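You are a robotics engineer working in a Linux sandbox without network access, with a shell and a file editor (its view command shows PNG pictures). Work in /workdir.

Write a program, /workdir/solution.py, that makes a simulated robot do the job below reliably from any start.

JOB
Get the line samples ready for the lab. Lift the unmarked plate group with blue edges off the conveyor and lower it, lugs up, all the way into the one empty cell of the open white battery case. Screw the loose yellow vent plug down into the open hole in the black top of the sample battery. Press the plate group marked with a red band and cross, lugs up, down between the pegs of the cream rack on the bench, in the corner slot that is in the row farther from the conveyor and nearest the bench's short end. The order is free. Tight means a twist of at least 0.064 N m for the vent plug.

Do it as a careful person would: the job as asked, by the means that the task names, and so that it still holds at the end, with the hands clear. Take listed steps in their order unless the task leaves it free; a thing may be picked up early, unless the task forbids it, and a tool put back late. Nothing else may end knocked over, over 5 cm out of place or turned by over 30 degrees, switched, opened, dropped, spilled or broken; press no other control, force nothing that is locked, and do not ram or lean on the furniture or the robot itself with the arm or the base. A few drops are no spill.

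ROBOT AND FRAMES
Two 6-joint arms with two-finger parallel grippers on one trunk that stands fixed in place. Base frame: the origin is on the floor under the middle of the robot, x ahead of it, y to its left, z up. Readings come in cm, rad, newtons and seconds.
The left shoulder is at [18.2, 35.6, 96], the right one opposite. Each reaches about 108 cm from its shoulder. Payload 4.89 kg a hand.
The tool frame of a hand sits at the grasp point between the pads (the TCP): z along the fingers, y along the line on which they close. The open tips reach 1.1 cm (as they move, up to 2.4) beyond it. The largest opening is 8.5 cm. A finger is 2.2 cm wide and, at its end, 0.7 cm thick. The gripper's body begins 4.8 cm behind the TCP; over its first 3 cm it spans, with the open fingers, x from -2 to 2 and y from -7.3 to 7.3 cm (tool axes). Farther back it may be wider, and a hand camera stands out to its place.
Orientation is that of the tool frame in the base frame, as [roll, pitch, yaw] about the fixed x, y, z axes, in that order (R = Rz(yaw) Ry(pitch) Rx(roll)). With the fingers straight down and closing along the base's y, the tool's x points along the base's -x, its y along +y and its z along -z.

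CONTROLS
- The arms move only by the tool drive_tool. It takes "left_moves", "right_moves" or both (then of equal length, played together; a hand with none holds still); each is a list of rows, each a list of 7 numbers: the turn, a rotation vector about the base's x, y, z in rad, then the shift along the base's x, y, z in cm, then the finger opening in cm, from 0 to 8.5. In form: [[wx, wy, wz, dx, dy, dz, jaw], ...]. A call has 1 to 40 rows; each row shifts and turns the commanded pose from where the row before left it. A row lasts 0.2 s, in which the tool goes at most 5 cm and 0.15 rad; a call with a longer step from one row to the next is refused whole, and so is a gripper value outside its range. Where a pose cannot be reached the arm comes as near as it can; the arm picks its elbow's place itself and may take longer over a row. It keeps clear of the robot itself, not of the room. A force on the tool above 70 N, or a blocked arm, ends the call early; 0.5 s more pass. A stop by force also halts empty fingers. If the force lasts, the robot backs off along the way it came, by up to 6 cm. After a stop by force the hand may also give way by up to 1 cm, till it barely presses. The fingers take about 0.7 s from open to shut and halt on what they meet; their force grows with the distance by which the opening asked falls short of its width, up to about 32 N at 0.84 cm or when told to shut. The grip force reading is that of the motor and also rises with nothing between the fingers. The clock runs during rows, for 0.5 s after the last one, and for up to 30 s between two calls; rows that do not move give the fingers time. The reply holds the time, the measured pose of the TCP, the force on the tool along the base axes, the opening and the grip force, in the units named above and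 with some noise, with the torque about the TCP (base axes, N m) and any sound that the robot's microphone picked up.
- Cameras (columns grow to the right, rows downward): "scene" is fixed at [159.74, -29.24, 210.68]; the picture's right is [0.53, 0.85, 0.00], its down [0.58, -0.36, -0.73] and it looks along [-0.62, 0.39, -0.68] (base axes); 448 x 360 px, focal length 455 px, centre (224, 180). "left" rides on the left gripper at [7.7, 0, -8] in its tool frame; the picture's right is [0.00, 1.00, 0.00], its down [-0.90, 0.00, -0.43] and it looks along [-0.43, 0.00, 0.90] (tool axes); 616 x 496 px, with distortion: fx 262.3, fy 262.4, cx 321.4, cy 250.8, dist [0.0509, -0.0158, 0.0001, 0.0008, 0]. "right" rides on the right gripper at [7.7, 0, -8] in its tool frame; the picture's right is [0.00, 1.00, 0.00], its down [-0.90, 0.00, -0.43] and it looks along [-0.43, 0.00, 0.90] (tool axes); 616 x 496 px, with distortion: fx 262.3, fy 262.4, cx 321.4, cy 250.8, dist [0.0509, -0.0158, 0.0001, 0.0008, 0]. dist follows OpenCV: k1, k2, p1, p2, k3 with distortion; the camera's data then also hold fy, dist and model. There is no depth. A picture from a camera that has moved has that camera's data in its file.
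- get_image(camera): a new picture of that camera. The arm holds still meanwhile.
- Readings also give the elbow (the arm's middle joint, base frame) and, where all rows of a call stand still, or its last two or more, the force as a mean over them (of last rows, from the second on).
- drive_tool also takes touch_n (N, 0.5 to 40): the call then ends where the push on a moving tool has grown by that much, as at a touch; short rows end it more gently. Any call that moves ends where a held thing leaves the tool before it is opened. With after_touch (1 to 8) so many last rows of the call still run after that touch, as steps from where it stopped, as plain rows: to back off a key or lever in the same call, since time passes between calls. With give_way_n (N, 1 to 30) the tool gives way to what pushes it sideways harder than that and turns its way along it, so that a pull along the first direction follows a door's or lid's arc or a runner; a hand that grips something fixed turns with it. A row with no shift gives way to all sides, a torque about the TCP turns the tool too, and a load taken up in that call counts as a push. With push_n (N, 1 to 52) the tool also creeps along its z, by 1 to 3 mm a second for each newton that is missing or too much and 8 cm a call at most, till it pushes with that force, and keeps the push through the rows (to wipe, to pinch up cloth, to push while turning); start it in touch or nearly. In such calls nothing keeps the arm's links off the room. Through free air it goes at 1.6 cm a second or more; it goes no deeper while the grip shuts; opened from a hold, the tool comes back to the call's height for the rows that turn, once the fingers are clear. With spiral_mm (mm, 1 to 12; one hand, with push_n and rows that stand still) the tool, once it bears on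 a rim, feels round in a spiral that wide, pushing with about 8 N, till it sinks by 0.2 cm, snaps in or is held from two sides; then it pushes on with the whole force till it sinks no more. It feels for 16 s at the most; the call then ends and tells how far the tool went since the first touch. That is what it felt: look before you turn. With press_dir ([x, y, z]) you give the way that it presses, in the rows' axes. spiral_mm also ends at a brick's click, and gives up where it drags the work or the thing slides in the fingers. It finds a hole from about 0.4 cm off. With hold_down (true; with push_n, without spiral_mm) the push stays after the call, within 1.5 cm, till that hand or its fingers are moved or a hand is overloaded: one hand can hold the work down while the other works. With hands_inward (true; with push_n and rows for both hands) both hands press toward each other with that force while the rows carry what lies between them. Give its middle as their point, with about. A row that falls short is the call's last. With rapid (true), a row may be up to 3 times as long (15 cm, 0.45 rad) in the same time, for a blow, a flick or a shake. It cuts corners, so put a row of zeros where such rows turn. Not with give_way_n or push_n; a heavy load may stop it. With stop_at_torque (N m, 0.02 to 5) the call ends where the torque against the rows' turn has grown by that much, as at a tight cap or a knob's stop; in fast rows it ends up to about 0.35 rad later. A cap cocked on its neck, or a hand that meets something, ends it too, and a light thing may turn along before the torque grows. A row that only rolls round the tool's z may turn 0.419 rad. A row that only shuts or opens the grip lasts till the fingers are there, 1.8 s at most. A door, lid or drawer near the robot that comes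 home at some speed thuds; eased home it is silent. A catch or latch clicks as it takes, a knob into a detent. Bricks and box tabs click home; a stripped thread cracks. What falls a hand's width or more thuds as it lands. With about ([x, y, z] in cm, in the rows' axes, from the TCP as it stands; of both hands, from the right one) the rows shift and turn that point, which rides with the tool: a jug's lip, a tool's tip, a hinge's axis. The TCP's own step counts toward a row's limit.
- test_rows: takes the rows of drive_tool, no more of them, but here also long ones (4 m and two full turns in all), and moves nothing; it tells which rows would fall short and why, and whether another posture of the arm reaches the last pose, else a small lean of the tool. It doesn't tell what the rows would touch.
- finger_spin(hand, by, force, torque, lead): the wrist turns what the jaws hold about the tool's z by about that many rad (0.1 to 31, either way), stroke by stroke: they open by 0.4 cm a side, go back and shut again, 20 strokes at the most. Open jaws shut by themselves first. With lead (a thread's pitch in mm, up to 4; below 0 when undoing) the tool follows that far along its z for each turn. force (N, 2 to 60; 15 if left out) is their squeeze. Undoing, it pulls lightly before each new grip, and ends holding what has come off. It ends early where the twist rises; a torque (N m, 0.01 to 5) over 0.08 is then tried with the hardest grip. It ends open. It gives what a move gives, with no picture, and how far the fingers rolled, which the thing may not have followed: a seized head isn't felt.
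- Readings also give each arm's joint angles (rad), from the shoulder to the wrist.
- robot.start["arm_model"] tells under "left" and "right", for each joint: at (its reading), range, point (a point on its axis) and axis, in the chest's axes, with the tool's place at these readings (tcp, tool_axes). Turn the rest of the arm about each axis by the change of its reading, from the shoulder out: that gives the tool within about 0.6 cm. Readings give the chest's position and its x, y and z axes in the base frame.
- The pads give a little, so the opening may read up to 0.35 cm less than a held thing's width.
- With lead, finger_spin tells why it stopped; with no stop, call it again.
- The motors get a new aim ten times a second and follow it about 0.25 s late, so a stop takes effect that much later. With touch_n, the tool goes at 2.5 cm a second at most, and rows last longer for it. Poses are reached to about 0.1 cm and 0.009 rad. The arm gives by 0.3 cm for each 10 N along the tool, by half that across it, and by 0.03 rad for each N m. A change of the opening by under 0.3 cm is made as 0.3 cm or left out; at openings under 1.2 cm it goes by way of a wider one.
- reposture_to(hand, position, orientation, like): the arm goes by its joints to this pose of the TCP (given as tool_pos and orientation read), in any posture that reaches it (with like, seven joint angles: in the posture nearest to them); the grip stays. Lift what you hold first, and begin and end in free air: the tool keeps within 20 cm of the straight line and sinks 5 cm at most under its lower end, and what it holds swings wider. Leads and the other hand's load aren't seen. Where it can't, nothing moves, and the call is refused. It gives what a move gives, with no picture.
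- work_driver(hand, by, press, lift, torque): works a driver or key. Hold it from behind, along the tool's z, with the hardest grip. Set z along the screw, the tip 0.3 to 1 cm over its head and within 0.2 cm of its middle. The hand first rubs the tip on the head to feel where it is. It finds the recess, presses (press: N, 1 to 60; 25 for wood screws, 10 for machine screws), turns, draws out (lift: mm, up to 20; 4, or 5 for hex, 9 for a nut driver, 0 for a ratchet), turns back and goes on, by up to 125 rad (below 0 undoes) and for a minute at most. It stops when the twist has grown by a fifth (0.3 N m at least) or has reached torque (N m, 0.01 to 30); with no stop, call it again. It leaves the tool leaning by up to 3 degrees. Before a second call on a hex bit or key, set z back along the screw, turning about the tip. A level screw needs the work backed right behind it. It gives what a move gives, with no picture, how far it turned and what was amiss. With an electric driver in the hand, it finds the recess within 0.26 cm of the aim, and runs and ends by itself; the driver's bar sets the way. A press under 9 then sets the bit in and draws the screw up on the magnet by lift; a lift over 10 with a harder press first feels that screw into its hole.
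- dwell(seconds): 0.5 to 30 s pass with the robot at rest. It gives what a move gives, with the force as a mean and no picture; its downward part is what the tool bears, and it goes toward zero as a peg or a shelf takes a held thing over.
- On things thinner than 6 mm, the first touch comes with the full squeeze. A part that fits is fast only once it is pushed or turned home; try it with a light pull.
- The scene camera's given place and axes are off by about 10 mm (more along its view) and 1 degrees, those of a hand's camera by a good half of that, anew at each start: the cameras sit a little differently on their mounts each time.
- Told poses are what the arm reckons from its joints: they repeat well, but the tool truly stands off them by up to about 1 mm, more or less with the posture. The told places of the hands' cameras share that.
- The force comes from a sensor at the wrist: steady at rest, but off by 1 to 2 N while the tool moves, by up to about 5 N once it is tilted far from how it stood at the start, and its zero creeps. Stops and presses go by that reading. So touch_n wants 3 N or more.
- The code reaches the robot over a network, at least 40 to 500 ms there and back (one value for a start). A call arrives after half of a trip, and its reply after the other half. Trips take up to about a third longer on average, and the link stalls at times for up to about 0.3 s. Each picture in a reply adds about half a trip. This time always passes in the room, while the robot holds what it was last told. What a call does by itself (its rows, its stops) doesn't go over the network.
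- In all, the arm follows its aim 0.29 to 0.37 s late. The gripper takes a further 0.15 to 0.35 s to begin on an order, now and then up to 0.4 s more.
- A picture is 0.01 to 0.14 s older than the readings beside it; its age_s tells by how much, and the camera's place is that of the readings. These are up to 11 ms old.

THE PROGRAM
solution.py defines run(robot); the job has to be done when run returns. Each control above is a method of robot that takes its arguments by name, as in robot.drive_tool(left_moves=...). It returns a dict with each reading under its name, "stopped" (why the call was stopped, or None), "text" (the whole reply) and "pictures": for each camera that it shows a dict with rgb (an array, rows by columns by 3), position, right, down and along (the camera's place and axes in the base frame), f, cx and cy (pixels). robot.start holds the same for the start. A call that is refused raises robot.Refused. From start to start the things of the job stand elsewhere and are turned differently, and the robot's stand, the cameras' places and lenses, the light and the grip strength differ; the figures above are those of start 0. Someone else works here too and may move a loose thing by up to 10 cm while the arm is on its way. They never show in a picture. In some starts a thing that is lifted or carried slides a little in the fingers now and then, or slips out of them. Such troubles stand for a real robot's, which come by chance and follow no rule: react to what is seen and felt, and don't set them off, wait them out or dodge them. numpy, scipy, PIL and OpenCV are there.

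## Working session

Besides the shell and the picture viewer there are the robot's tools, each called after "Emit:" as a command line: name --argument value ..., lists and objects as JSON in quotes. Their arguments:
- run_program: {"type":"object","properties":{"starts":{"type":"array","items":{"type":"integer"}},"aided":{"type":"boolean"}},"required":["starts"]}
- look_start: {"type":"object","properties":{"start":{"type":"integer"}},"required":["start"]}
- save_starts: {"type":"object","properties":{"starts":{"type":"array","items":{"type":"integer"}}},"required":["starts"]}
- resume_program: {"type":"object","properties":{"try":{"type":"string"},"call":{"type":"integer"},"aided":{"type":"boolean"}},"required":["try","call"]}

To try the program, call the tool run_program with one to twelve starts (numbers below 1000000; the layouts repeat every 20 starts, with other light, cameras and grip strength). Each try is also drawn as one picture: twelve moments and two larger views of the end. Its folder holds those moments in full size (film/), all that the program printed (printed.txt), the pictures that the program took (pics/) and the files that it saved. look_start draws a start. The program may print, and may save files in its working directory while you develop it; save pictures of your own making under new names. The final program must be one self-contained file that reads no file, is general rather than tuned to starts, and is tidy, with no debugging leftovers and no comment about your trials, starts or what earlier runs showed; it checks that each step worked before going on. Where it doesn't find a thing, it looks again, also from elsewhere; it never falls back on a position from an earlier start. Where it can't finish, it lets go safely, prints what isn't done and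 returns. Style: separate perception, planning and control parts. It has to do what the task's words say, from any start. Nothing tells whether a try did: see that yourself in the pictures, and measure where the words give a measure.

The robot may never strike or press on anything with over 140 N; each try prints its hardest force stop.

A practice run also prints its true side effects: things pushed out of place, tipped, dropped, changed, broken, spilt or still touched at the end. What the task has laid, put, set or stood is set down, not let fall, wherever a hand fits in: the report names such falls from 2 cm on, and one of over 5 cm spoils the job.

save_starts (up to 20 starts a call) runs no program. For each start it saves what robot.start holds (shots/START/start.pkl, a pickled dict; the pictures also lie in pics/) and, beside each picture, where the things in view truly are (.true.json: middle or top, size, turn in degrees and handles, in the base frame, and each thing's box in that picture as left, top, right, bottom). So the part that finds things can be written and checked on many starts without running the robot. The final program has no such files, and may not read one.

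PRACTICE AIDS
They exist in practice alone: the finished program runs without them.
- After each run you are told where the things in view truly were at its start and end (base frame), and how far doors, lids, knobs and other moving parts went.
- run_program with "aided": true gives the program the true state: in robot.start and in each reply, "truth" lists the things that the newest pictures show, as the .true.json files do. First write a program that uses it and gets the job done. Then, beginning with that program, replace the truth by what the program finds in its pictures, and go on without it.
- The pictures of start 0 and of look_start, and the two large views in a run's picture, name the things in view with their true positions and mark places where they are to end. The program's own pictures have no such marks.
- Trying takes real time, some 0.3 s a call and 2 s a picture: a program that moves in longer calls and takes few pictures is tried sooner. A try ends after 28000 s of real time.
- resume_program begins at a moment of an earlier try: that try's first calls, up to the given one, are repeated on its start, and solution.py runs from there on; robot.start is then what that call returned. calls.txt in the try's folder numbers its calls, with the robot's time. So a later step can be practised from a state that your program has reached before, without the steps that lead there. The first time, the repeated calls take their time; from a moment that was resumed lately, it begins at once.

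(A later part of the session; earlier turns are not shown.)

```bash
cd /workdir/dev; cat s4_ctrl.py s5_job.py
```

```text
# ======================================================================================================
# Control
# ======================================================================================================

class Arm:
    """One arm. The robot takes steps, not places, so each move starts from the measured pose."""

    def __init__(self, robot, hand, readings):
        self.robot, self.hand, self.readings = robot, hand, readings
        self.jaw = 8.5

    def reading(self, name):
        return np.array(self.readings[f'{self.hand}_{name}'], float)

    @property
    def frame(self):
        return self.reading('tool_pos'), Rotation.from_euler('xyz', self.reading('orientation')).as_matrix()

    @property
    def pose(self):
        return unwound(self.hand, Pose.of(*self.frame, 0.0))

    @property
    def gap(self):
        return float(self.reading('finger_gap'))

    def holds(self, width):
        return self.jaw < width - 0.3 and -0.45 < self.gap - width < 0.3

    def call(self, control, **arguments):
        try:
            self.readings.update(getattr(self.robot, control)(**arguments))
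        except self.robot.Refused as refusal:
            raise Trouble(f'the robot refused a move: {refusal}') from refusal

    def drive(self, turns, shifts, **options):
        """Plays rows; returns whether an asked-for touch ended them."""
        rows = np.c_[turns, shifts, np.full(len(shifts), self.jaw)]
        for first in range(0, len(rows), 40):
            self.call('drive_tool', **{f'{self.hand}_moves': rows[first:first + 40].tolist()}, **options)
            stopped = self.readings['stopped']
            if stopped and 'touch_n' in options and 'as was asked' in stopped:
                return True
            if stopped and 'spiral_mm' not in options:
                raise Trouble(f'the {self.hand} hand {stopped}')
        return False

    def move(self, waypoints, step=4.5, **options):
        points, axes = stacked(along([self.pose, *waypoints], step, min(7.0, 2 * step + 1)))
        point, first = self.frame
        turns = Rotation.from_matrix(axes @ np.vstack([first[None], axes[:-1]]).transpose(0, 2, 1)).as_rotvec()
        return self.drive(turns, np.diff(np.vstack([point, points]), axis=0), **options)

    def reach(self, waypoints, step=4.5, tolerance=0.1):
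        """Moves through free air and makes sure of the end."""
        def miss():
            return np.linalg.norm(self.pose.point - waypoints[-1].point)

        self.move(waypoints, step)
        if tolerance < miss() < 1.5:
            self.move(waypoints[-1:], step)
        if miss() > max(tolerance, 0.4):
            raise Trouble(f'the {self.hand} hand fell {miss():.1f} cm short of its aim')

    def shift(self, vector, step=1.0, **options):
        count = int(np.linalg.norm(vector) / step) + 1
        return self.drive(np.zeros((count, 3)), np.tile(vector / count, (count, 1)), **options)

    def swing(self, centre, angle, sink=0.0):
        """Turns the hand about an upright axis through `centre`."""
        count = int(abs(angle) / 4) + 1
        points = [centre + turn(angle * t) @ (self.frame[0] - centre) - sink * t * UP for t in np.linspace(0, 1, count + 1)]
        self.drive(np.tile(np.radians(angle / count) * UP, (count, 1)), np.diff(points, axis=0))

    def grip(self, jaw):
        self.jaw = jaw
        self.drive(np.zeros((4, 3)), np.zeros((4, 3)))

    def feel(self):
        """The force and the torque at rest."""
        self.call('dwell', seconds=0.6)
        return np.array([self.reading('contact_force'), self.reading('ft_torque')])


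# ======================================================================================================
# The workplace: what has been seen, and how the hands get about in it
# ======================================================================================================

PARKED = {'left': Pose(np.array([38.0, 55.0, 130.0]), 0, 0), 'right': Pose(np.array([38.0, -40.0, 130.0]), 0, 0)}
SURVEY = {  # x, y, z, heading, tilt: views of the hand's side of the room that overlap and differ in direction
    'right': [(50, -20, 136, 0, 0), (48, -8, 130, 75, -15), (66, -6, 126, 45, 0),
              (80, -30, 128, 0, 15), (70, -36, 130, -60, 10), (52, -16, 127, -115, -10)],
    'left': [(52, 26, 134, 0, 0), (50, 14, 128, -115, -15), (64, 20, 126, -55, -10),
             (66, 24, 126, 70, -5), (76, 32, 125, 35, 25), (80, 46, 124, 0, 25)]}
IN_SIGHT = {'right': [SAMPLE_BATTERY, OPEN_CASE, RED_GROUP, PEG_RACK, LOOSE_PLUG], 'left': [OPEN_CASE, BLUE_GROUP]}
CLOSE_LOOKS = {  # the height looked at, the distance, the tilt, and the headings from the arm's own direction
    RED_GROUP: (10, 23, 10, (65, 0)), BLUE_GROUP: (9, 23, 35, (8, 33)), OPEN_CASE: (16, 23, 0, (-20, 45)),
    PEG_RACK: (2, 27, 0, (-30, 40)), LOOSE_PLUG: (1, 24, 5, (-30, 30)), SAMPLE_BATTERY: (18, 23, 0, (-40, 40))}


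def other(hand):
    return 'left' if hand == 'right' else 'right'


class Workplace:
    def __init__(self, robot):
        readings = dict(robot.start)
        self.robot = robot
        self.arms = {hand: Arm(robot, hand, readings) for hand in PARKED}
        self.cameras = {hand: Camera() for hand in PARKED}
        self.shapes = {hand: hand_spheres(8.5) for hand in PARKED}
        self.places = {}
        self.conveyor = None

    def screens(self, *without):
        return [box for kind, box in self.places.items() if kind not in (PEG_RACK, LOOSE_PLUG, *without)]

    def obstacles(self, hand, *without):
        things = [part for kind, box in self.places.items() if kind not in without
                  for part in (battery_parts(box) if kind is SAMPLE_BATTERY else [box])]
        second = body(other(hand), [self.arms[other(hand)].pose], self.shapes[other(hand)])[1][0]
        return furniture(self.places.get(PEG_RACK), self.conveyor) + things + [Spheres(second)]

    def go(self, hand, goal, step=4.5, tolerance=1.0):
        arm = self.arms[hand]
        arm.reach(route(hand, arm.pose, unwound(hand, goal), self.shapes[hand], self.obstacles(hand)), step, tolerance)

    def open(self, hand, jaw):
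        """Sets the opening of an empty hand for its next move."""
        self.arms[hand].jaw = jaw
        self.shapes[hand] = hand_spheres(jaw)

    def park(self, hand):
        if np.linalg.norm(self.arms[hand].pose.point - PARKED[hand].point) > 2:
            self.go(hand, PARKED[hand])

    def picture(self, hand):
        view = View(self.robot.get_image(camera=hand)['pictures'][hand], self.arms[hand].gap)
        view.mount(self.cameras[hand].error)
        return view

    def survey(self, hand, kinds, again=0):
        """Looks over the hand's side of the room, on each further go from other places."""
        self.park(other(hand))
        self.open(hand, 8.5)
        views = []
        for *point, heading, tilt in SURVEY[hand]:
            shift = min(again, 1) * (4 * UP + 5 * direction(180 + 60 * (-1) ** again))
            self.go(hand, Pose(np.array(point) + shift, heading + 6 * again * (-1) ** again, tilt))
            views.append(self.picture(hand))
            self.cameras[hand].add(views[-1])
        self.cameras[hand].calibrate()
        found = set()
        for kind in kinds:
            if box := kind.find(views, self.screens(kind)):
                self.note(kind, box)
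                found.add(kind)
        return found

    def note(self, kind, box):
        if kind is not SAMPLE_BATTERY:
            box = min(both_ways(box), key=lambda way: abs(wrap(way.heading - bearing(box.foot))))
        self.places[kind] = box
        if kind is BLUE_GROUP and self.conveyor is None:
            self.conveyor = box
        return box

    def look(self, hand, target, distance, tilt, headings, screens):
        views = []
        for heading in headings:
            self.go(hand, viewpoint(hand, target, bearing(target - arm_base(hand)) + heading, tilt, distance,
                                    self.shapes[hand], self.obstacles(hand), screens))
            views.append(self.picture(hand))
        return views

    def locate(self, hand, kind, spot=lambda box: box.foot):
        """The exact place of a thing and close pictures of it. What has gone from its place is searched for anew."""
        height, distance, tilt, headings = CLOSE_LOOKS[kind]
        lost = kind not in self.places
        for attempt in range(5):
            if lost and not self.survey(hand, [kind], attempt + 1):
                continue
            screens = self.screens(kind)
            views = self.look(hand, at_height(spot(self.places[kind]), kind.level + height), distance, tilt,
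                              np.add(headings, 6 * attempt * (-1) ** attempt), screens)
            if box := kind.refit(views, self.places[kind], screens):
                return self.note(kind, box), views
            box = kind.find(views, screens)
            lost = box is None
            if box:
                self.note(kind, box)
        raise Trouble(f'the {kind.name} was not found')

    def confirm(self, hand, kind, screens=()):
        """A last look, from where the hand is, that a thing still stands where it was found."""
        box = kind.refit([self.picture(hand)], self.places[kind], [*self.screens(kind), *screens])
        if box is None or np.linalg.norm(box.foot - self.places[kind].foot) > 0.6:
            raise Trouble(f'the {kind.name} is no longer where it was')


# ======================================================================================================
# The job
# ======================================================================================================

STIFFNESS = 67.0            # of a hand across its fingers, in N for each cm
TIGHT = 0.064               # N m


class Step:
    """One of the three parts of the job."""
    title, hand, kind, width = '', 'right', None, GROUP[1]

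    def __init__(self, place):
        self.place, self.arm = place, place.arms[self.hand]
        self.hold = None            # how the thing sits in the hand
        self.way_out = []           # the poses by which it was lifted

    def take(self, box, grip, hover, opening):
        """Closes the hand on the thing at `box`, after a last look from `hover`."""
        self.place.open(self.hand, opening)
        self.place.go(self.hand, hover, tolerance=0.2)
        self.place.confirm(self.hand, self.kind)
        if self.arm.move([grip], 1.0, touch_n=6):
            self.arm.move([hover], 1.0)
            raise Trouble(f'the fingers met something on their way to the {self.kind.name}')
        self.arm.grip(0)
        self.way_out = [hover, grip]
        self.check_hold()
        self.hold = Hold.of(box.foot, turn(box.heading), grip.point, grip.axes)

    def check_hold(self):
        if not self.arm.holds(self.width):
            raise Trouble(f'the {self.kind.name} is not in the fingers, which are {self.arm.gap:.1f} cm apart')

    def lift(self, path, shape):
        self.way_out = self.way_out[-1:] + path
        self.arm.move(path[:2], 0.7)
        self.check_hold()
        self.arm.move(path[2:], 1.5)
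        self.check_hold()
        self.place.shapes[self.hand] = shape
        self.stood = self.place.places.pop(self.kind)

    def carry(self, goal):
        self.place.go(self.hand, goal, step=2.5, tolerance=0.15)
        self.check_hold()

    def let_go(self, opening, away):
        self.place.open(self.hand, opening)
        self.arm.grip(opening)
        self.hold = None
        self.arm.shift(away, 1.5)


class GroupStep(Step):
    def held(self):
        """The held group's foot and axes."""
        return self.hold.seen_from(*self.arm.frame)

    def held_box(self):
        foot, axes = self.held()
        return Box(foot, bearing(axes[:, 0]), WITH_LUGS)

    def measure_hold(self, views, screens=()):
        """The group may have slid or turned between the fingers."""
        fit = fit_edges(views, self.held_model, *self.held(), [1.0, 0.2, 1.0, 0, 6, 0], screens)
        if fit.samples < 20 or fit.score < 0.4:
            raise Trouble(f'the {self.kind.name} does not show in the hand as it should')
        self.hold = Hold.of(fit.point, fit.axes, *self.arm.frame)

    def enter(self, pocket, rim_z):
        """Feels the foot of the held group in past the rim of a pocket; each touch tells which way to move over."""
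        above = self.hold.pose_for(self.hand, replace(pocket, foot=at_height(pocket.foot, rim_z + 0.8)))
        for _ in range(8):
            self.arm.reach([above], 1.0, 0.05)
            free = self.arm.feel()
            if not self.arm.shift(-3.0 * UP, 0.3, touch_n=4):
                return
            force, torque = self.arm.feel() - free
            foot, axes = self.held()
            above = above.shifted(sidestep(force, torque, foot - self.arm.frame[0], axes))
            self.check_hold()
            self.arm.shift((above.point[2] - self.arm.frame[0][2]) * UP)
        raise Trouble(f'the {self.kind.name} does not go in')


def sidestep(force, torque, foot, axes):
    """A small level step away from where the foot of a group, at `foot` from the TCP, has touched."""
    if np.hypot(*force[:2]) > 0.6 * abs(force[2]):
        return 0.2 * direction(bearing(force))
    contact = np.array([foot[2] * force[0] - 100 * torque[1], foot[2] * force[1] + 100 * torque[0], 0]) / max(force[2], 1.0)
    side = ((contact - at_height(foot, 0)) @ axes)[:2] / (GROUP[:2] / 2)
    return -0.22 * axes[:, :2] @ np.where(np.abs(side) >= 0.6 * np.abs(side).max(), np.sign(side), 0)


class RackRedGroup(GroupStep):
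    title, kind, held_model = 'press the red-marked plate group into the rack', RED_GROUP, RED_GROUP_MODEL + BLUE_GROUP_MODEL

    def do(self):
        place, arm = self.place, self.arm
        place.park('left')
        rack, _ = place.locate('right', PEG_RACK, lambda box: rack_slot(box, place.conveyor).foot)
        group, _ = place.locate('right', RED_GROUP)
        group, tilt, slot = plan_bench_grip('right', group, rack_slot(rack, place.conveyor),
                                            place.obstacles('right', RED_GROUP))
        grip = face_grip('right', group, tilt)
        self.take(group, grip, grip.shifted(8 * UP), WIDE)
        self.lift([grip.shifted(rise * UP) for rise in (1.5, 3, 10)], laden(group, grip))
        self.carry(self.hold.pose_for('right', replace(slot, foot=at_height(slot.foot, rack.top[2] + 3))))
        self.measure_hold([place.picture('right')])
        self.enter(slot, rack.top[2])
        arm.shift((slot.foot[2] - self.held()[0][2] - 1.0) * UP, 0.5, touch_n=20)
        if self.held()[0][2] > slot.foot[2] + 0.6:
            raise Trouble('the red-marked plate group stops short of the bottom of its slot')
        self.let_go(6.0, 8 * UP)
        place.places[RED_GROUP] = slot


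class LoadBlueGroup(GroupStep):
    title, hand, kind, held_model = 'lower the blue-edged plate group into the case', 'left', BLUE_GROUP, BLUE_GROUP_MODEL

    def do(self):
        place = self.place
        place.park('right')
        cell = self.find_cell()
        group, grip = self.within_reach()
        self.take(group, grip, grip.drawn_back(5).shifted(2 * UP), WIDE)
        self.lift(plan_lift('left', grip, cell.foot[2] + CASE[2] + 3 - group.foot[2]), laden(group, grip))
        rim_z = place.places[OPEN_CASE].top[2]
        self.carry(self.hold.pose_for('left', replace(cell, foot=at_height(cell.foot, rim_z + 2.5))))
        self.line_up(cell)
        self.enter(cell, rim_z)
        pose = self.arm.pose
        lowest = pose.point[2] - tip_reach(GROUP[1]) * cosd(pose.tilt) - 1.1 * sind(pose.tilt)
        if self.arm.shift((rim_z + 0.6 - lowest) * UP, 0.5, touch_n=10):
            raise Trouble('the blue-edged plate group sticks in the cell')
        self.hand_over(cell)

    def find_cell(self):
        case, views = self.place.locate('left', OPEN_CASE)
        foot = case.point(empty_cell(views, case), 0, CASE_FLOOR)
        return min(both_ways(Box(foot, case.heading + 90, WITH_LUGS)),
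                   key=lambda way: abs(wrap(way.heading - bearing(foot - arm_base('left')))))

    def within_reach(self):
        """The group on the conveyor and a grip for it. If it stands too far off, it is first drawn nearer."""
        for _ in range(3):
            group, _ = self.place.locate('left', BLUE_GROUP)
            obstacles = self.place.obstacles('left', BLUE_GROUP)
            if grip := plan_belt_grip('left', group, obstacles):
                return group, grip
            path = plan_drag('left', group, obstacles)
            self.take(group, path[0], path[0].drawn_back(2).shifted(4 * UP), WIDE)
            self.arm.move(path[1:], 0.7, touch_n=30)
            self.place.places[BLUE_GROUP] = replace(group, foot=group.foot + at_height(self.arm.pose.point - path[0].point, 0))
            self.let_go(WIDE, 4 * UP - 3 * direction(group.heading))
        raise Trouble('the group on the conveyor stays out of reach')

    def line_up(self, cell):
        """The second hand looks at the hanging group and the case together."""
        place = self.place
        place.open('right', 8.5)
        views = place.look('right', at_height(cell.foot, BENCH_Z + CASE[2] + 4), 26, 25, (-10, 25), [])
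        self.measure_hold(views + [place.picture('left')])
        case = OPEN_CASE.refit(views, place.places[OPEN_CASE], [self.held_box(), *place.screens(OPEN_CASE)])

    def hand_over(self, cell):
        """The fingers that hold the faces do not fit into the cell, so the second hand lowers the group by a lug."""
        place, second = self.place, self.place.arms['right']
        group = self.held_box()
        heading, tilt = plan_lug_grip('right', group, cell.foot[2], place.obstacles('right', OPEN_CASE))
        grip = lug_pose(group.point(LUG_X, 0, WITH_LUGS[2]), heading, tilt, 1.2)
        place.open('right', LUG_OPEN)
        place.go('right', grip.shifted(3 * UP).drawn_back(3), tolerance=0.2)
        self.measure_hold([place.picture('left'), place.picture('right')], [place.places[OPEN_CASE]])
        group = self.held_box()
        grip = lug_pose(group.point(LUG_X, 0, WITH_LUGS[2]), heading, tilt, 1.2)
        second.reach([grip.shifted(2 * UP)], 1.5)
        if second.move([grip], 0.5, touch_n=5):
            raise Trouble('the second hand met something on its way to the lug')
        second.grip(0)
        if not second.holds(LUG_WIDTH):
            raise Trouble('the second hand missed the lug')
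        self.let_go(5.5, -8 * self.arm.frame[1][:, 2])
        second.shift((cell.foot[2] - group.foot[2] - 0.5) * UP - 0.2 * direction(cell.heading), 0.4, touch_n=14)
        second.feel()
        second.grip(LUG_WIDTH + 0.5)
        second.shift(4 * UP)


class ScrewInPlug(Step):
    title, kind, width = 'screw the vent plug into the sample battery', LOOSE_PLUG, 2 * PLUG_RADIUS

    def do(self):
        place, arm = self.place, self.arm
        place.park('left')
        battery, views = place.locate('right', SAMPLE_BATTERY)
        vents = open_vents(views, battery)
        if len(vents) != 1:
            raise Trouble(f'the battery shows {len(vents)} open holes')
        plug, _ = place.locate('right', LOOSE_PLUG)
        plan = plan_plug('right', plug, battery, vents[0], place.obstacles('right', LOOSE_PLUG, SAMPLE_BATTERY))
        grip = unwound('right', plug_pose(plug.foot, plan.pick_heading, plan.tilt))
        self.take(plug.facing(grip.heading), grip, grip.shifted(6 * UP), PLUG_OPEN + 1)
        squeeze = self.width - 0.84 * min(1.0, 20 / float(arm.reading('gripper_force')))
        self.lift([grip.shifted(rise * UP) for rise in (1.5, 3, 21)], hand_spheres(self.width))
        hole = battery.point(vents[0], VENT_Y, BATTERY[2])
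        self.carry(self.hold.pose_for('right', Box(hole + 3.5 * UP, plan.first, plug.size)))
        place.confirm('right', SAMPLE_BATTERY)
        arm.reach([self.hold.pose_for('right', Box(hole + 1.5 * UP, plan.first, plug.size))], 1.0, 0.05)
        if not arm.shift(-1.8 * UP, 0.15, touch_n=4):
            raise Trouble('the plug met no neck')
        self.screw(hole, plan, squeeze)
        self.let_go(PLUG_OPEN, 4 * UP)

    def screw(self, axis, plan, squeeze):
        """Turns stroke by stroke until the plug stands against the fingers with more than the twist asked for."""
        arm, span, tight = self.arm, plan.first - plan.last, 0
        for stroke in range(int(900 / span)):
            arm.grip(squeeze)
            self.check_hold()
            arm.swing(axis, -span, THREAD_LEAD * span / 360 if stroke * span < 300 else 0)
            loaded, lever = arm.feel(), arm.frame[0] - axis
            arm.grip(PLUG_OPEN)
            force, torque = loaded - arm.feel()
            twist = torque[2] + np.cross(lever, force)[2] / 100
            tight = tight + 1 if twist > 1.4 * TIGHT else 0
            if tight == 2:
                return
            arm.swing(axis, span)
        raise Trouble('the plug does not come tight')


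def run(robot):
    place = Workplace(robot)
    for hand in ('right', 'left'):
        place.survey(hand, IN_SIGHT[hand])
    for step in (RackRedGroup, ScrewInPlug, LoadBlueGroup):
        try:
            step(place).do()
        except Trouble as trouble:
            print(trouble)
            return
    for hand in PARKED:
        place.park(hand)
```

```bash
cd /workdir/dev; cat dbg.py; cat b.sh; cat sh.py; cat data.py; cat t14.py; cat t20.py; ls; ls ../runs
```

```text
import pickle,builtins,time,sys,traceback
np.set_printoptions(precision=2,suppress=True,linewidth=200)
_log=open("log.txt","w"); _shots=[]; _truth={}; _st={}
def log(*a,**k): builtins.print(*a,**k,file=_log,flush=True)
def print(*a): builtins.print(*a); log('PRINT',*a)
def _who(): return '/'.join([f.name for f in traceback.extract_stack() if f.name not in('_who','call','_call','drive','<module>','run','_run','do','_pic','_fit','<lambda>','<listcomp>')][-3:])
_c=Arm.call
def _call(a,control,**arguments):
    _c(a,control,**arguments)
    t=a.readings; h=a.hand; P=a.pose; _st['n']=_st.get('n',0)+1
    o={k:v for k,v in arguments.items() if not k.endswith('moves') and k not in('hand','seconds')}
    s=t['stopped'] or ''; s='TOUCH' if 'as was asked' in s else s[:90]
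    log('#%d %.0f'%(_st['n'],t['clock']),h[0],_who(),P.point,'%.0f/%.1f'%(P.heading,P.tilt),'F',np.round(t[h+'_contact_force'],1),'T',np.array(t[h+'_ft_torque']),'g',t[h+'_finger_gap'],t[h+'_gripper_force'],o or '',s,*[l for l in t['text'].split('\n') if not l.startswith(('left','right','clock','chest','stopped'))])
Arm.call=_call
def _pic(self,hand):
    r=self.robot.get_image(camera=hand); _st['n']=_st.get('n',0)+1; v=View(r['pictures'][hand],self.arms[hand].gap); v.mount(self.cameras[hand].error)
    p=dict(r['pictures'][hand]); p['rgb']=cv2.imencode('.png',np.asarray(p['rgb']))[1]
    for t in r.get('truth',[]): _truth[t['name']]=t
    _st['truth']=r.get('truth',[]); v.index=len(_shots)
    _shots.append(dict(name=_who(),hand=hand,pic=p,truth=r.get('truth',[]),gap=self.arms[hand].gap,frames={h:a.frame for h,a in self.arms.items()},error=self.cameras[hand].error))
    return v
Workplace.picture=_pic
_f=fit_edges; _fits=[]
def fit_edges(views,model,point,axes,spans,screens=(),**k):
    f=_f(views,model,point,axes,spans,screens,**k); w=_who()
    _fits.append(dict(who=w,views=[v.index for v in views],point=point,axes=axes,spans=spans,fit=(f.point,f.axes,f.score)))
    if 'find' not in w or f.score>.3:
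        near=[t for t in list(_st['truth'])+list(_truth.values()) if 'foot_top_z' in t and 'white' not in t['name']]
        c=lambda t:f.point+f.axes[:,2]*t['size'][2]/2
        t=min(near,key=lambda t:np.linalg.norm(t['centre']-c(t))+(t not in _st['truth'])*.5,default=None)
        e='' if t is None or np.linalg.norm(t['centre']-c(t))>3 else 'ERR %s %s %.1f tilt %s'%(t['name'][:9],(c(t)-t['centre'])@f.axes,wrap(bearing(f.axes[:,0])-t['yaw'],90),t['tilt'])
        log('  fit',w.replace('/fit_edges',''),[v.index for v in views],f.point,'%.1f pitch %.1f'%(bearing(f.axes[:,0]),np.degrees(-f.axes[2,0])),'moved',(f.point-point)@f.axes,'%.2f/%.2f/%d'%(f.score,f.weakest,f.samples),e)
    return f
_r=run
def run(robot):
    try: _r(robot)
    except Exception: log(traceback.format_exc()); raise
    finally: pickle.dump((_shots,_fits),open('shots.pkl','wb'))
#!/bin/bash
cd /workdir; cat dev/s[1-5]*.py dev/dbg.py $@ > solution.py; python -m pyflakes solution.py 2>/dev/null | head; python -c "import ast;ast.parse(open('solution.py').read())"
exec(open('dev/t15.py').read().split("if __name__")[0])
import sys
def shots(run):
    S,F=pickle.load(open(glob.glob(f'runs/{run}*/shots.pkl')[0],'rb')); V_=[]
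    for s in S:
        p=dict(s['pic']); p['rgb']=cv2.imdecode(p['rgb'],1); v=View(p,s['gap']); v.mount(s['error']); v.shot=s; V_.append(v)
    for h in('left','right'):
        for v in [v for v in V_ if v.shot['hand']==h][:6]: v.mount(next((w.shot['error'] for w in V_ if w.shot['hand']==h and w.shot['error'].any()),np.zeros(6)))
    return V_,F
if __name__=='__main__':
    V_,F=shots(sys.argv[1]); ids=list(map(int,sys.argv[2:])); k=1 if len(ids)<5 else .75
    ims=[cv2.putText(cv2.resize(V_[i].rgb[:,:,::-1],None,fx=k,fy=k,interpolation=cv2.INTER_AREA),str(i),(5,20),0,.6,(0,255,0),2) for i in ids]
    mont(ims,min(len(ids),2 if len(ids)==4 else 3 if len(ids)<7 else 4))
import glob,pickle,os,time
exec(''.join(open(f).read() for f in sorted(glob.glob('dev/s[123]*.py'))))
np.set_printoptions(precision=2,suppress=True,linewidth=200)
U=direction(45); V=direction(135)
RUNS=sorted(r.split('/')[1] for r in glob.glob('runs/01[89]_*/shots.pkl'))
def load(run,calib=True):
    S=pickle.load(open(f'runs/{run}/shots.pkl','rb')); W={'left':{},'right':{}}; T={}; plugs=set()
    for s in S:
        p=dict(s['pic']); p['rgb']=cv2.imdecode(p['rgb'],1); v=View(p,s['gap']); v.shot=s; W[s['hand']][s['name']]=v
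        for t in s['truth']:
            T[t['name']]=t
            if t['name']=='vent plug': plugs.add(tuple(t['centre']))
    T['plugs']=np.array(sorted(plugs,key=lambda c:c[2]))
    f=f'v/cal_{run}.pkl'
    if not os.path.exists(f):
        E={}
        for h in W:
            c=Camera()
            for n,v in W[h].items():
                c.add(v)
                if n=='s5': c.calibrate(); E[h,'survey']=c.error.copy()
            c.calibrate(); E[h]=c.error
        pickle.dump(E,open(f,'wb'))
    E=pickle.load(open(f,'rb'))
    for h in W:
        for v in W[h].values(): v.mount(E[h] if calib is True else E[h,calib])
    T['E']=E
    red=at_height(T['red-crossed plate group']['centre'],90); T['red']=Box(red,45,GROUP)
    T['blue']=Box(at_height(T['plate group']['centre'],92),45,GROUP); T['case']=Box(at_height(T['empty battery case']['centre'],90),45,CASE)
    b=T['dry sample battery']; T['bat']=Box(at_height(b['centre'],90),b['yaw']+90,BATTERY); T['slot']=np.array(T['fourth rack slot']['top'])
    return W,T
def plane(v,O,A,B,ra,rb,res,grid=1,gamma=1):
    a=np.arange(ra[0],ra[1],res); b=np.arange(rb[1],rb[0],-res)
    P=O+a[None,:,None]*A+b[:,None,None]*B
    uv=v.project(P).astype(np.float32)
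    im=cv2.remap(v.rgb[:,:,::-1].copy(),uv[...,0],uv[...,1],cv2.INTER_CUBIC); im=(255*(im/255)**gamma).astype(np.uint8)
    if grid:
        for x in np.arange(np.ceil(ra[0]/grid)*grid,ra[1],grid):
            for y in np.arange(np.ceil(rb[0]/grid)*grid,rb[1],grid):
                cv2.circle(im,(int(round((x-ra[0])/res)),int(round((rb[1]-y)/res))),1 if (x%5 or y%5) else 2,(0,255,0) if (x%5 or y%5) else (0,0,255),-1)
        for x in np.arange(np.ceil(ra[0]/5)*5,ra[1],5): cv2.putText(im,'%d'%x,(int((x-ra[0])/res),12),0,.4,(255,0,255),1)
        for y in np.arange(np.ceil(rb[0]/5)*5,rb[1],5): cv2.putText(im,'%d'%y,(0,int((rb[1]-y)/res)),0,.4,(255,0,255),1)
    return im
def mont(ims,cols,out='v/a.png'):
    H=max(i.shape[0] for i in ims);W=max(i.shape[1] for i in ims)
    ims=[np.pad(i,((0,H-i.shape[0]),(0,W-i.shape[1]),(0,0))) for i in ims]
    while len(ims)%cols: ims.append(ims[0]*0)
    cv2.imwrite(out,np.vstack([np.hstack(ims[i:i+cols]) for i in range(0,len(ims),cols)]))
exec(open('dev/data.py').read())
D=[load(r) for r in RUNS]
def err(f,box,per=180):
    d=(f.point-box.foot)@turn(box.heading); return np.r_[d,wrap(bearing(f.axes[:,0])-box.heading,per),f.score]
def ev(label,model,name,hand,sets,spans=(1.2,1.2,0,0,0,5)):
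    print(label)
    for pre in sets:
        E=[]
        for W,T in D:
            rng=np.random.default_rng(0); B=T[name]; p=B.foot+np.r_[rng.uniform(-.7,.7,2),0]; a=turn(B.heading+rng.uniform(-3,3))
            E.append(err(fit_edges([v for n,v in W[hand].items() if n.startswith(pre)],model,p,a,spans),B))
        E=np.array(E); print('   %-26s'%(pre,),'mean',E.mean(0),'sd',E.std(0),'max',np.abs(E).max(0)[:4])
if __name__=='__main__':
    sets=[('s',),('blue0',),('blue1',),('blue',),('blue','s5')]
    #ev('no seams',BLUE_GROUP_MODEL[:1],'blue','left',sets)
    ev('seams',BLUE_GROUP_MODEL,'blue','left',sets)
    ev('z free',BLUE_GROUP_MODEL,'blue','left',sets[3:],(1,1,.6,0,0,4))
    ev('red',RED_GROUP_MODEL,'red','right',[('s',),('red0',),('red1',),('red',)])
    ev('red as blue',BLUE_GROUP_MODEL,'red','right',[('s',),('red0',),('red1',),('red',)])
    #ev('case',CASE_MODEL,'case','left',[('s',),('case',)]); ev('case',CASE_MODEL,'case','right',[('s',),('case',)])
exec(open('dev/data.py').read())
import json
def layout(s):
    T={}; plugs=[]
    for f in glob.glob(f'shots/{s}/pics/*.true.json'):
        d=json.load(open(f)); d=d if isinstance(d,list) else d.get('things',d)
        for t in d:
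            T[t['name']]=t
    slot=at_height(T['plate group']['centre']-56.8*U-21.7*V,90.8); b=T['dry sample battery']
    blue=Box(at_height(T['plate group']['centre'],92),45,WITH_LUGS)
    red=at_height(T['red-crossed plate group']['centre'],90) if 'red-crossed plate group' in T else slot+[-39.6,-.7,-.8]
    return dict(slot=Box(slot,45,WITH_LUGS),rack=Box(slot+10.25*U-11.25*V-.8*UP,45,RACK),blue=blue,red=Box(red,45,WITH_LUGS),case=Box(red+[26.2,16.3,0],45,CASE),
      bat=Box(at_height(b['centre'],90),b['yaw']+90,SAMPLE_BATTERY.size),plug=Box(at_height(slot-16.5*U+11.45*V,90),0,LOOSE_PLUG.size))
if __name__=='__main__':
  for s in range(20):
    L=layout(s); F=furniture(L['rack'],L['blue']); t=time.time(); o=[]
    def tr(f):
        try: return f()
        except Trouble as e: return str(e)
    r=tr(lambda:plan_bench_grip('right',L['red'],L['slot'],F+[L['case']]+battery_parts(L['bat']))); o.append(r if isinstance(r,str) else (r[0].heading,r[1],r[2].heading))
    r=tr(lambda:plan_plug('right',L['plug'],L['bat'],CELL_X[0],F[1:]+[L['case'],L['slot'],L['rack']])); o.append(r if isinstance(r,str) else 't%d pick %d %d..%d'%(r.tilt,r.pick_heading,r.first,r.last))
    g=L['blue']
    while (G:=plan_belt_grip('left',g,F+[L['case']])) is None:
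        P=plan_drag('left',g,F+[L['case']]); o.append('drag t%d h%d b%.1f %.1f/%.1f'%(P[0].tilt,P[0].heading,(g.foot-P[0].point)@U,*assess('left',P,hand_spheres(WIDE),F+[L['case']]))); g=Box(g.point(-5),45,WITH_LUGS)
    r=None; o.append(G.tilt); P=plan_lift('left',G,17); o.append(r or 'lift %s clr %.1f %.1f'%(np.array([(G.point-p.point)@U for p in P]).round(1),assess('left',[G,G.drawn_back(5)],hand_spheres(WIDE),F+[L['case']])[1],assess('left',P[1:],laden(g,G),F+[L['case']])[1]))
    c=Box(L['case'].point(CELL_X[3],0,5.7),-45,WITH_LUGS); G=face_grip('left',c,G.tilt); other=Spheres(body('left',[G],hand_spheres(3.8))[1][0])
    o.append(tr(lambda:plan_lug_grip('right',c,90.4,F+[other,L['bat'],L['slot']])))
    print(s,*o,'%.1fs'%(time.time()-t))
b.sh
base.py
cal.py
col.py
data.py
dbg.py
e1.py
e10.py
e11.py
e12.py
e2.py
e3.py
e4.py
e5.py
e6.py
e7.py
e8.py
e9.py
ik.py
kin.py
lg.sh
mont.py
ortho.py
s1_geom.py
s2a_cam.py
s2b_fit.py
s2c_things.py
s3_plan.py
s3b_grips.py
s4_ctrl.py
s5_job.py
sh.py
t1.py
t10.py
t11.py
t12.py
t13.py
t14.py
t15.py
t16.py
t17.py
t18.py
t19.py
t2.py
t20.py
t21.py
t22.py
t3.py
t4.py
t5.py
t6.py
t7.py
t8.py
t9.py
002_start0
003_start8
004_start16
005_start0
005_start1
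006_start12
006_start15
006_start5
007_start16
008_start12
009_start12
010_start18
010_start32
011_start1
012_start8
013_start8
014_start8
015_start5
016_start5
017_start8
018_start7
018_start8
019_start0
019_start13
019_start15
019_start2
019_start3
019_start9
020_start1
020_start4
```

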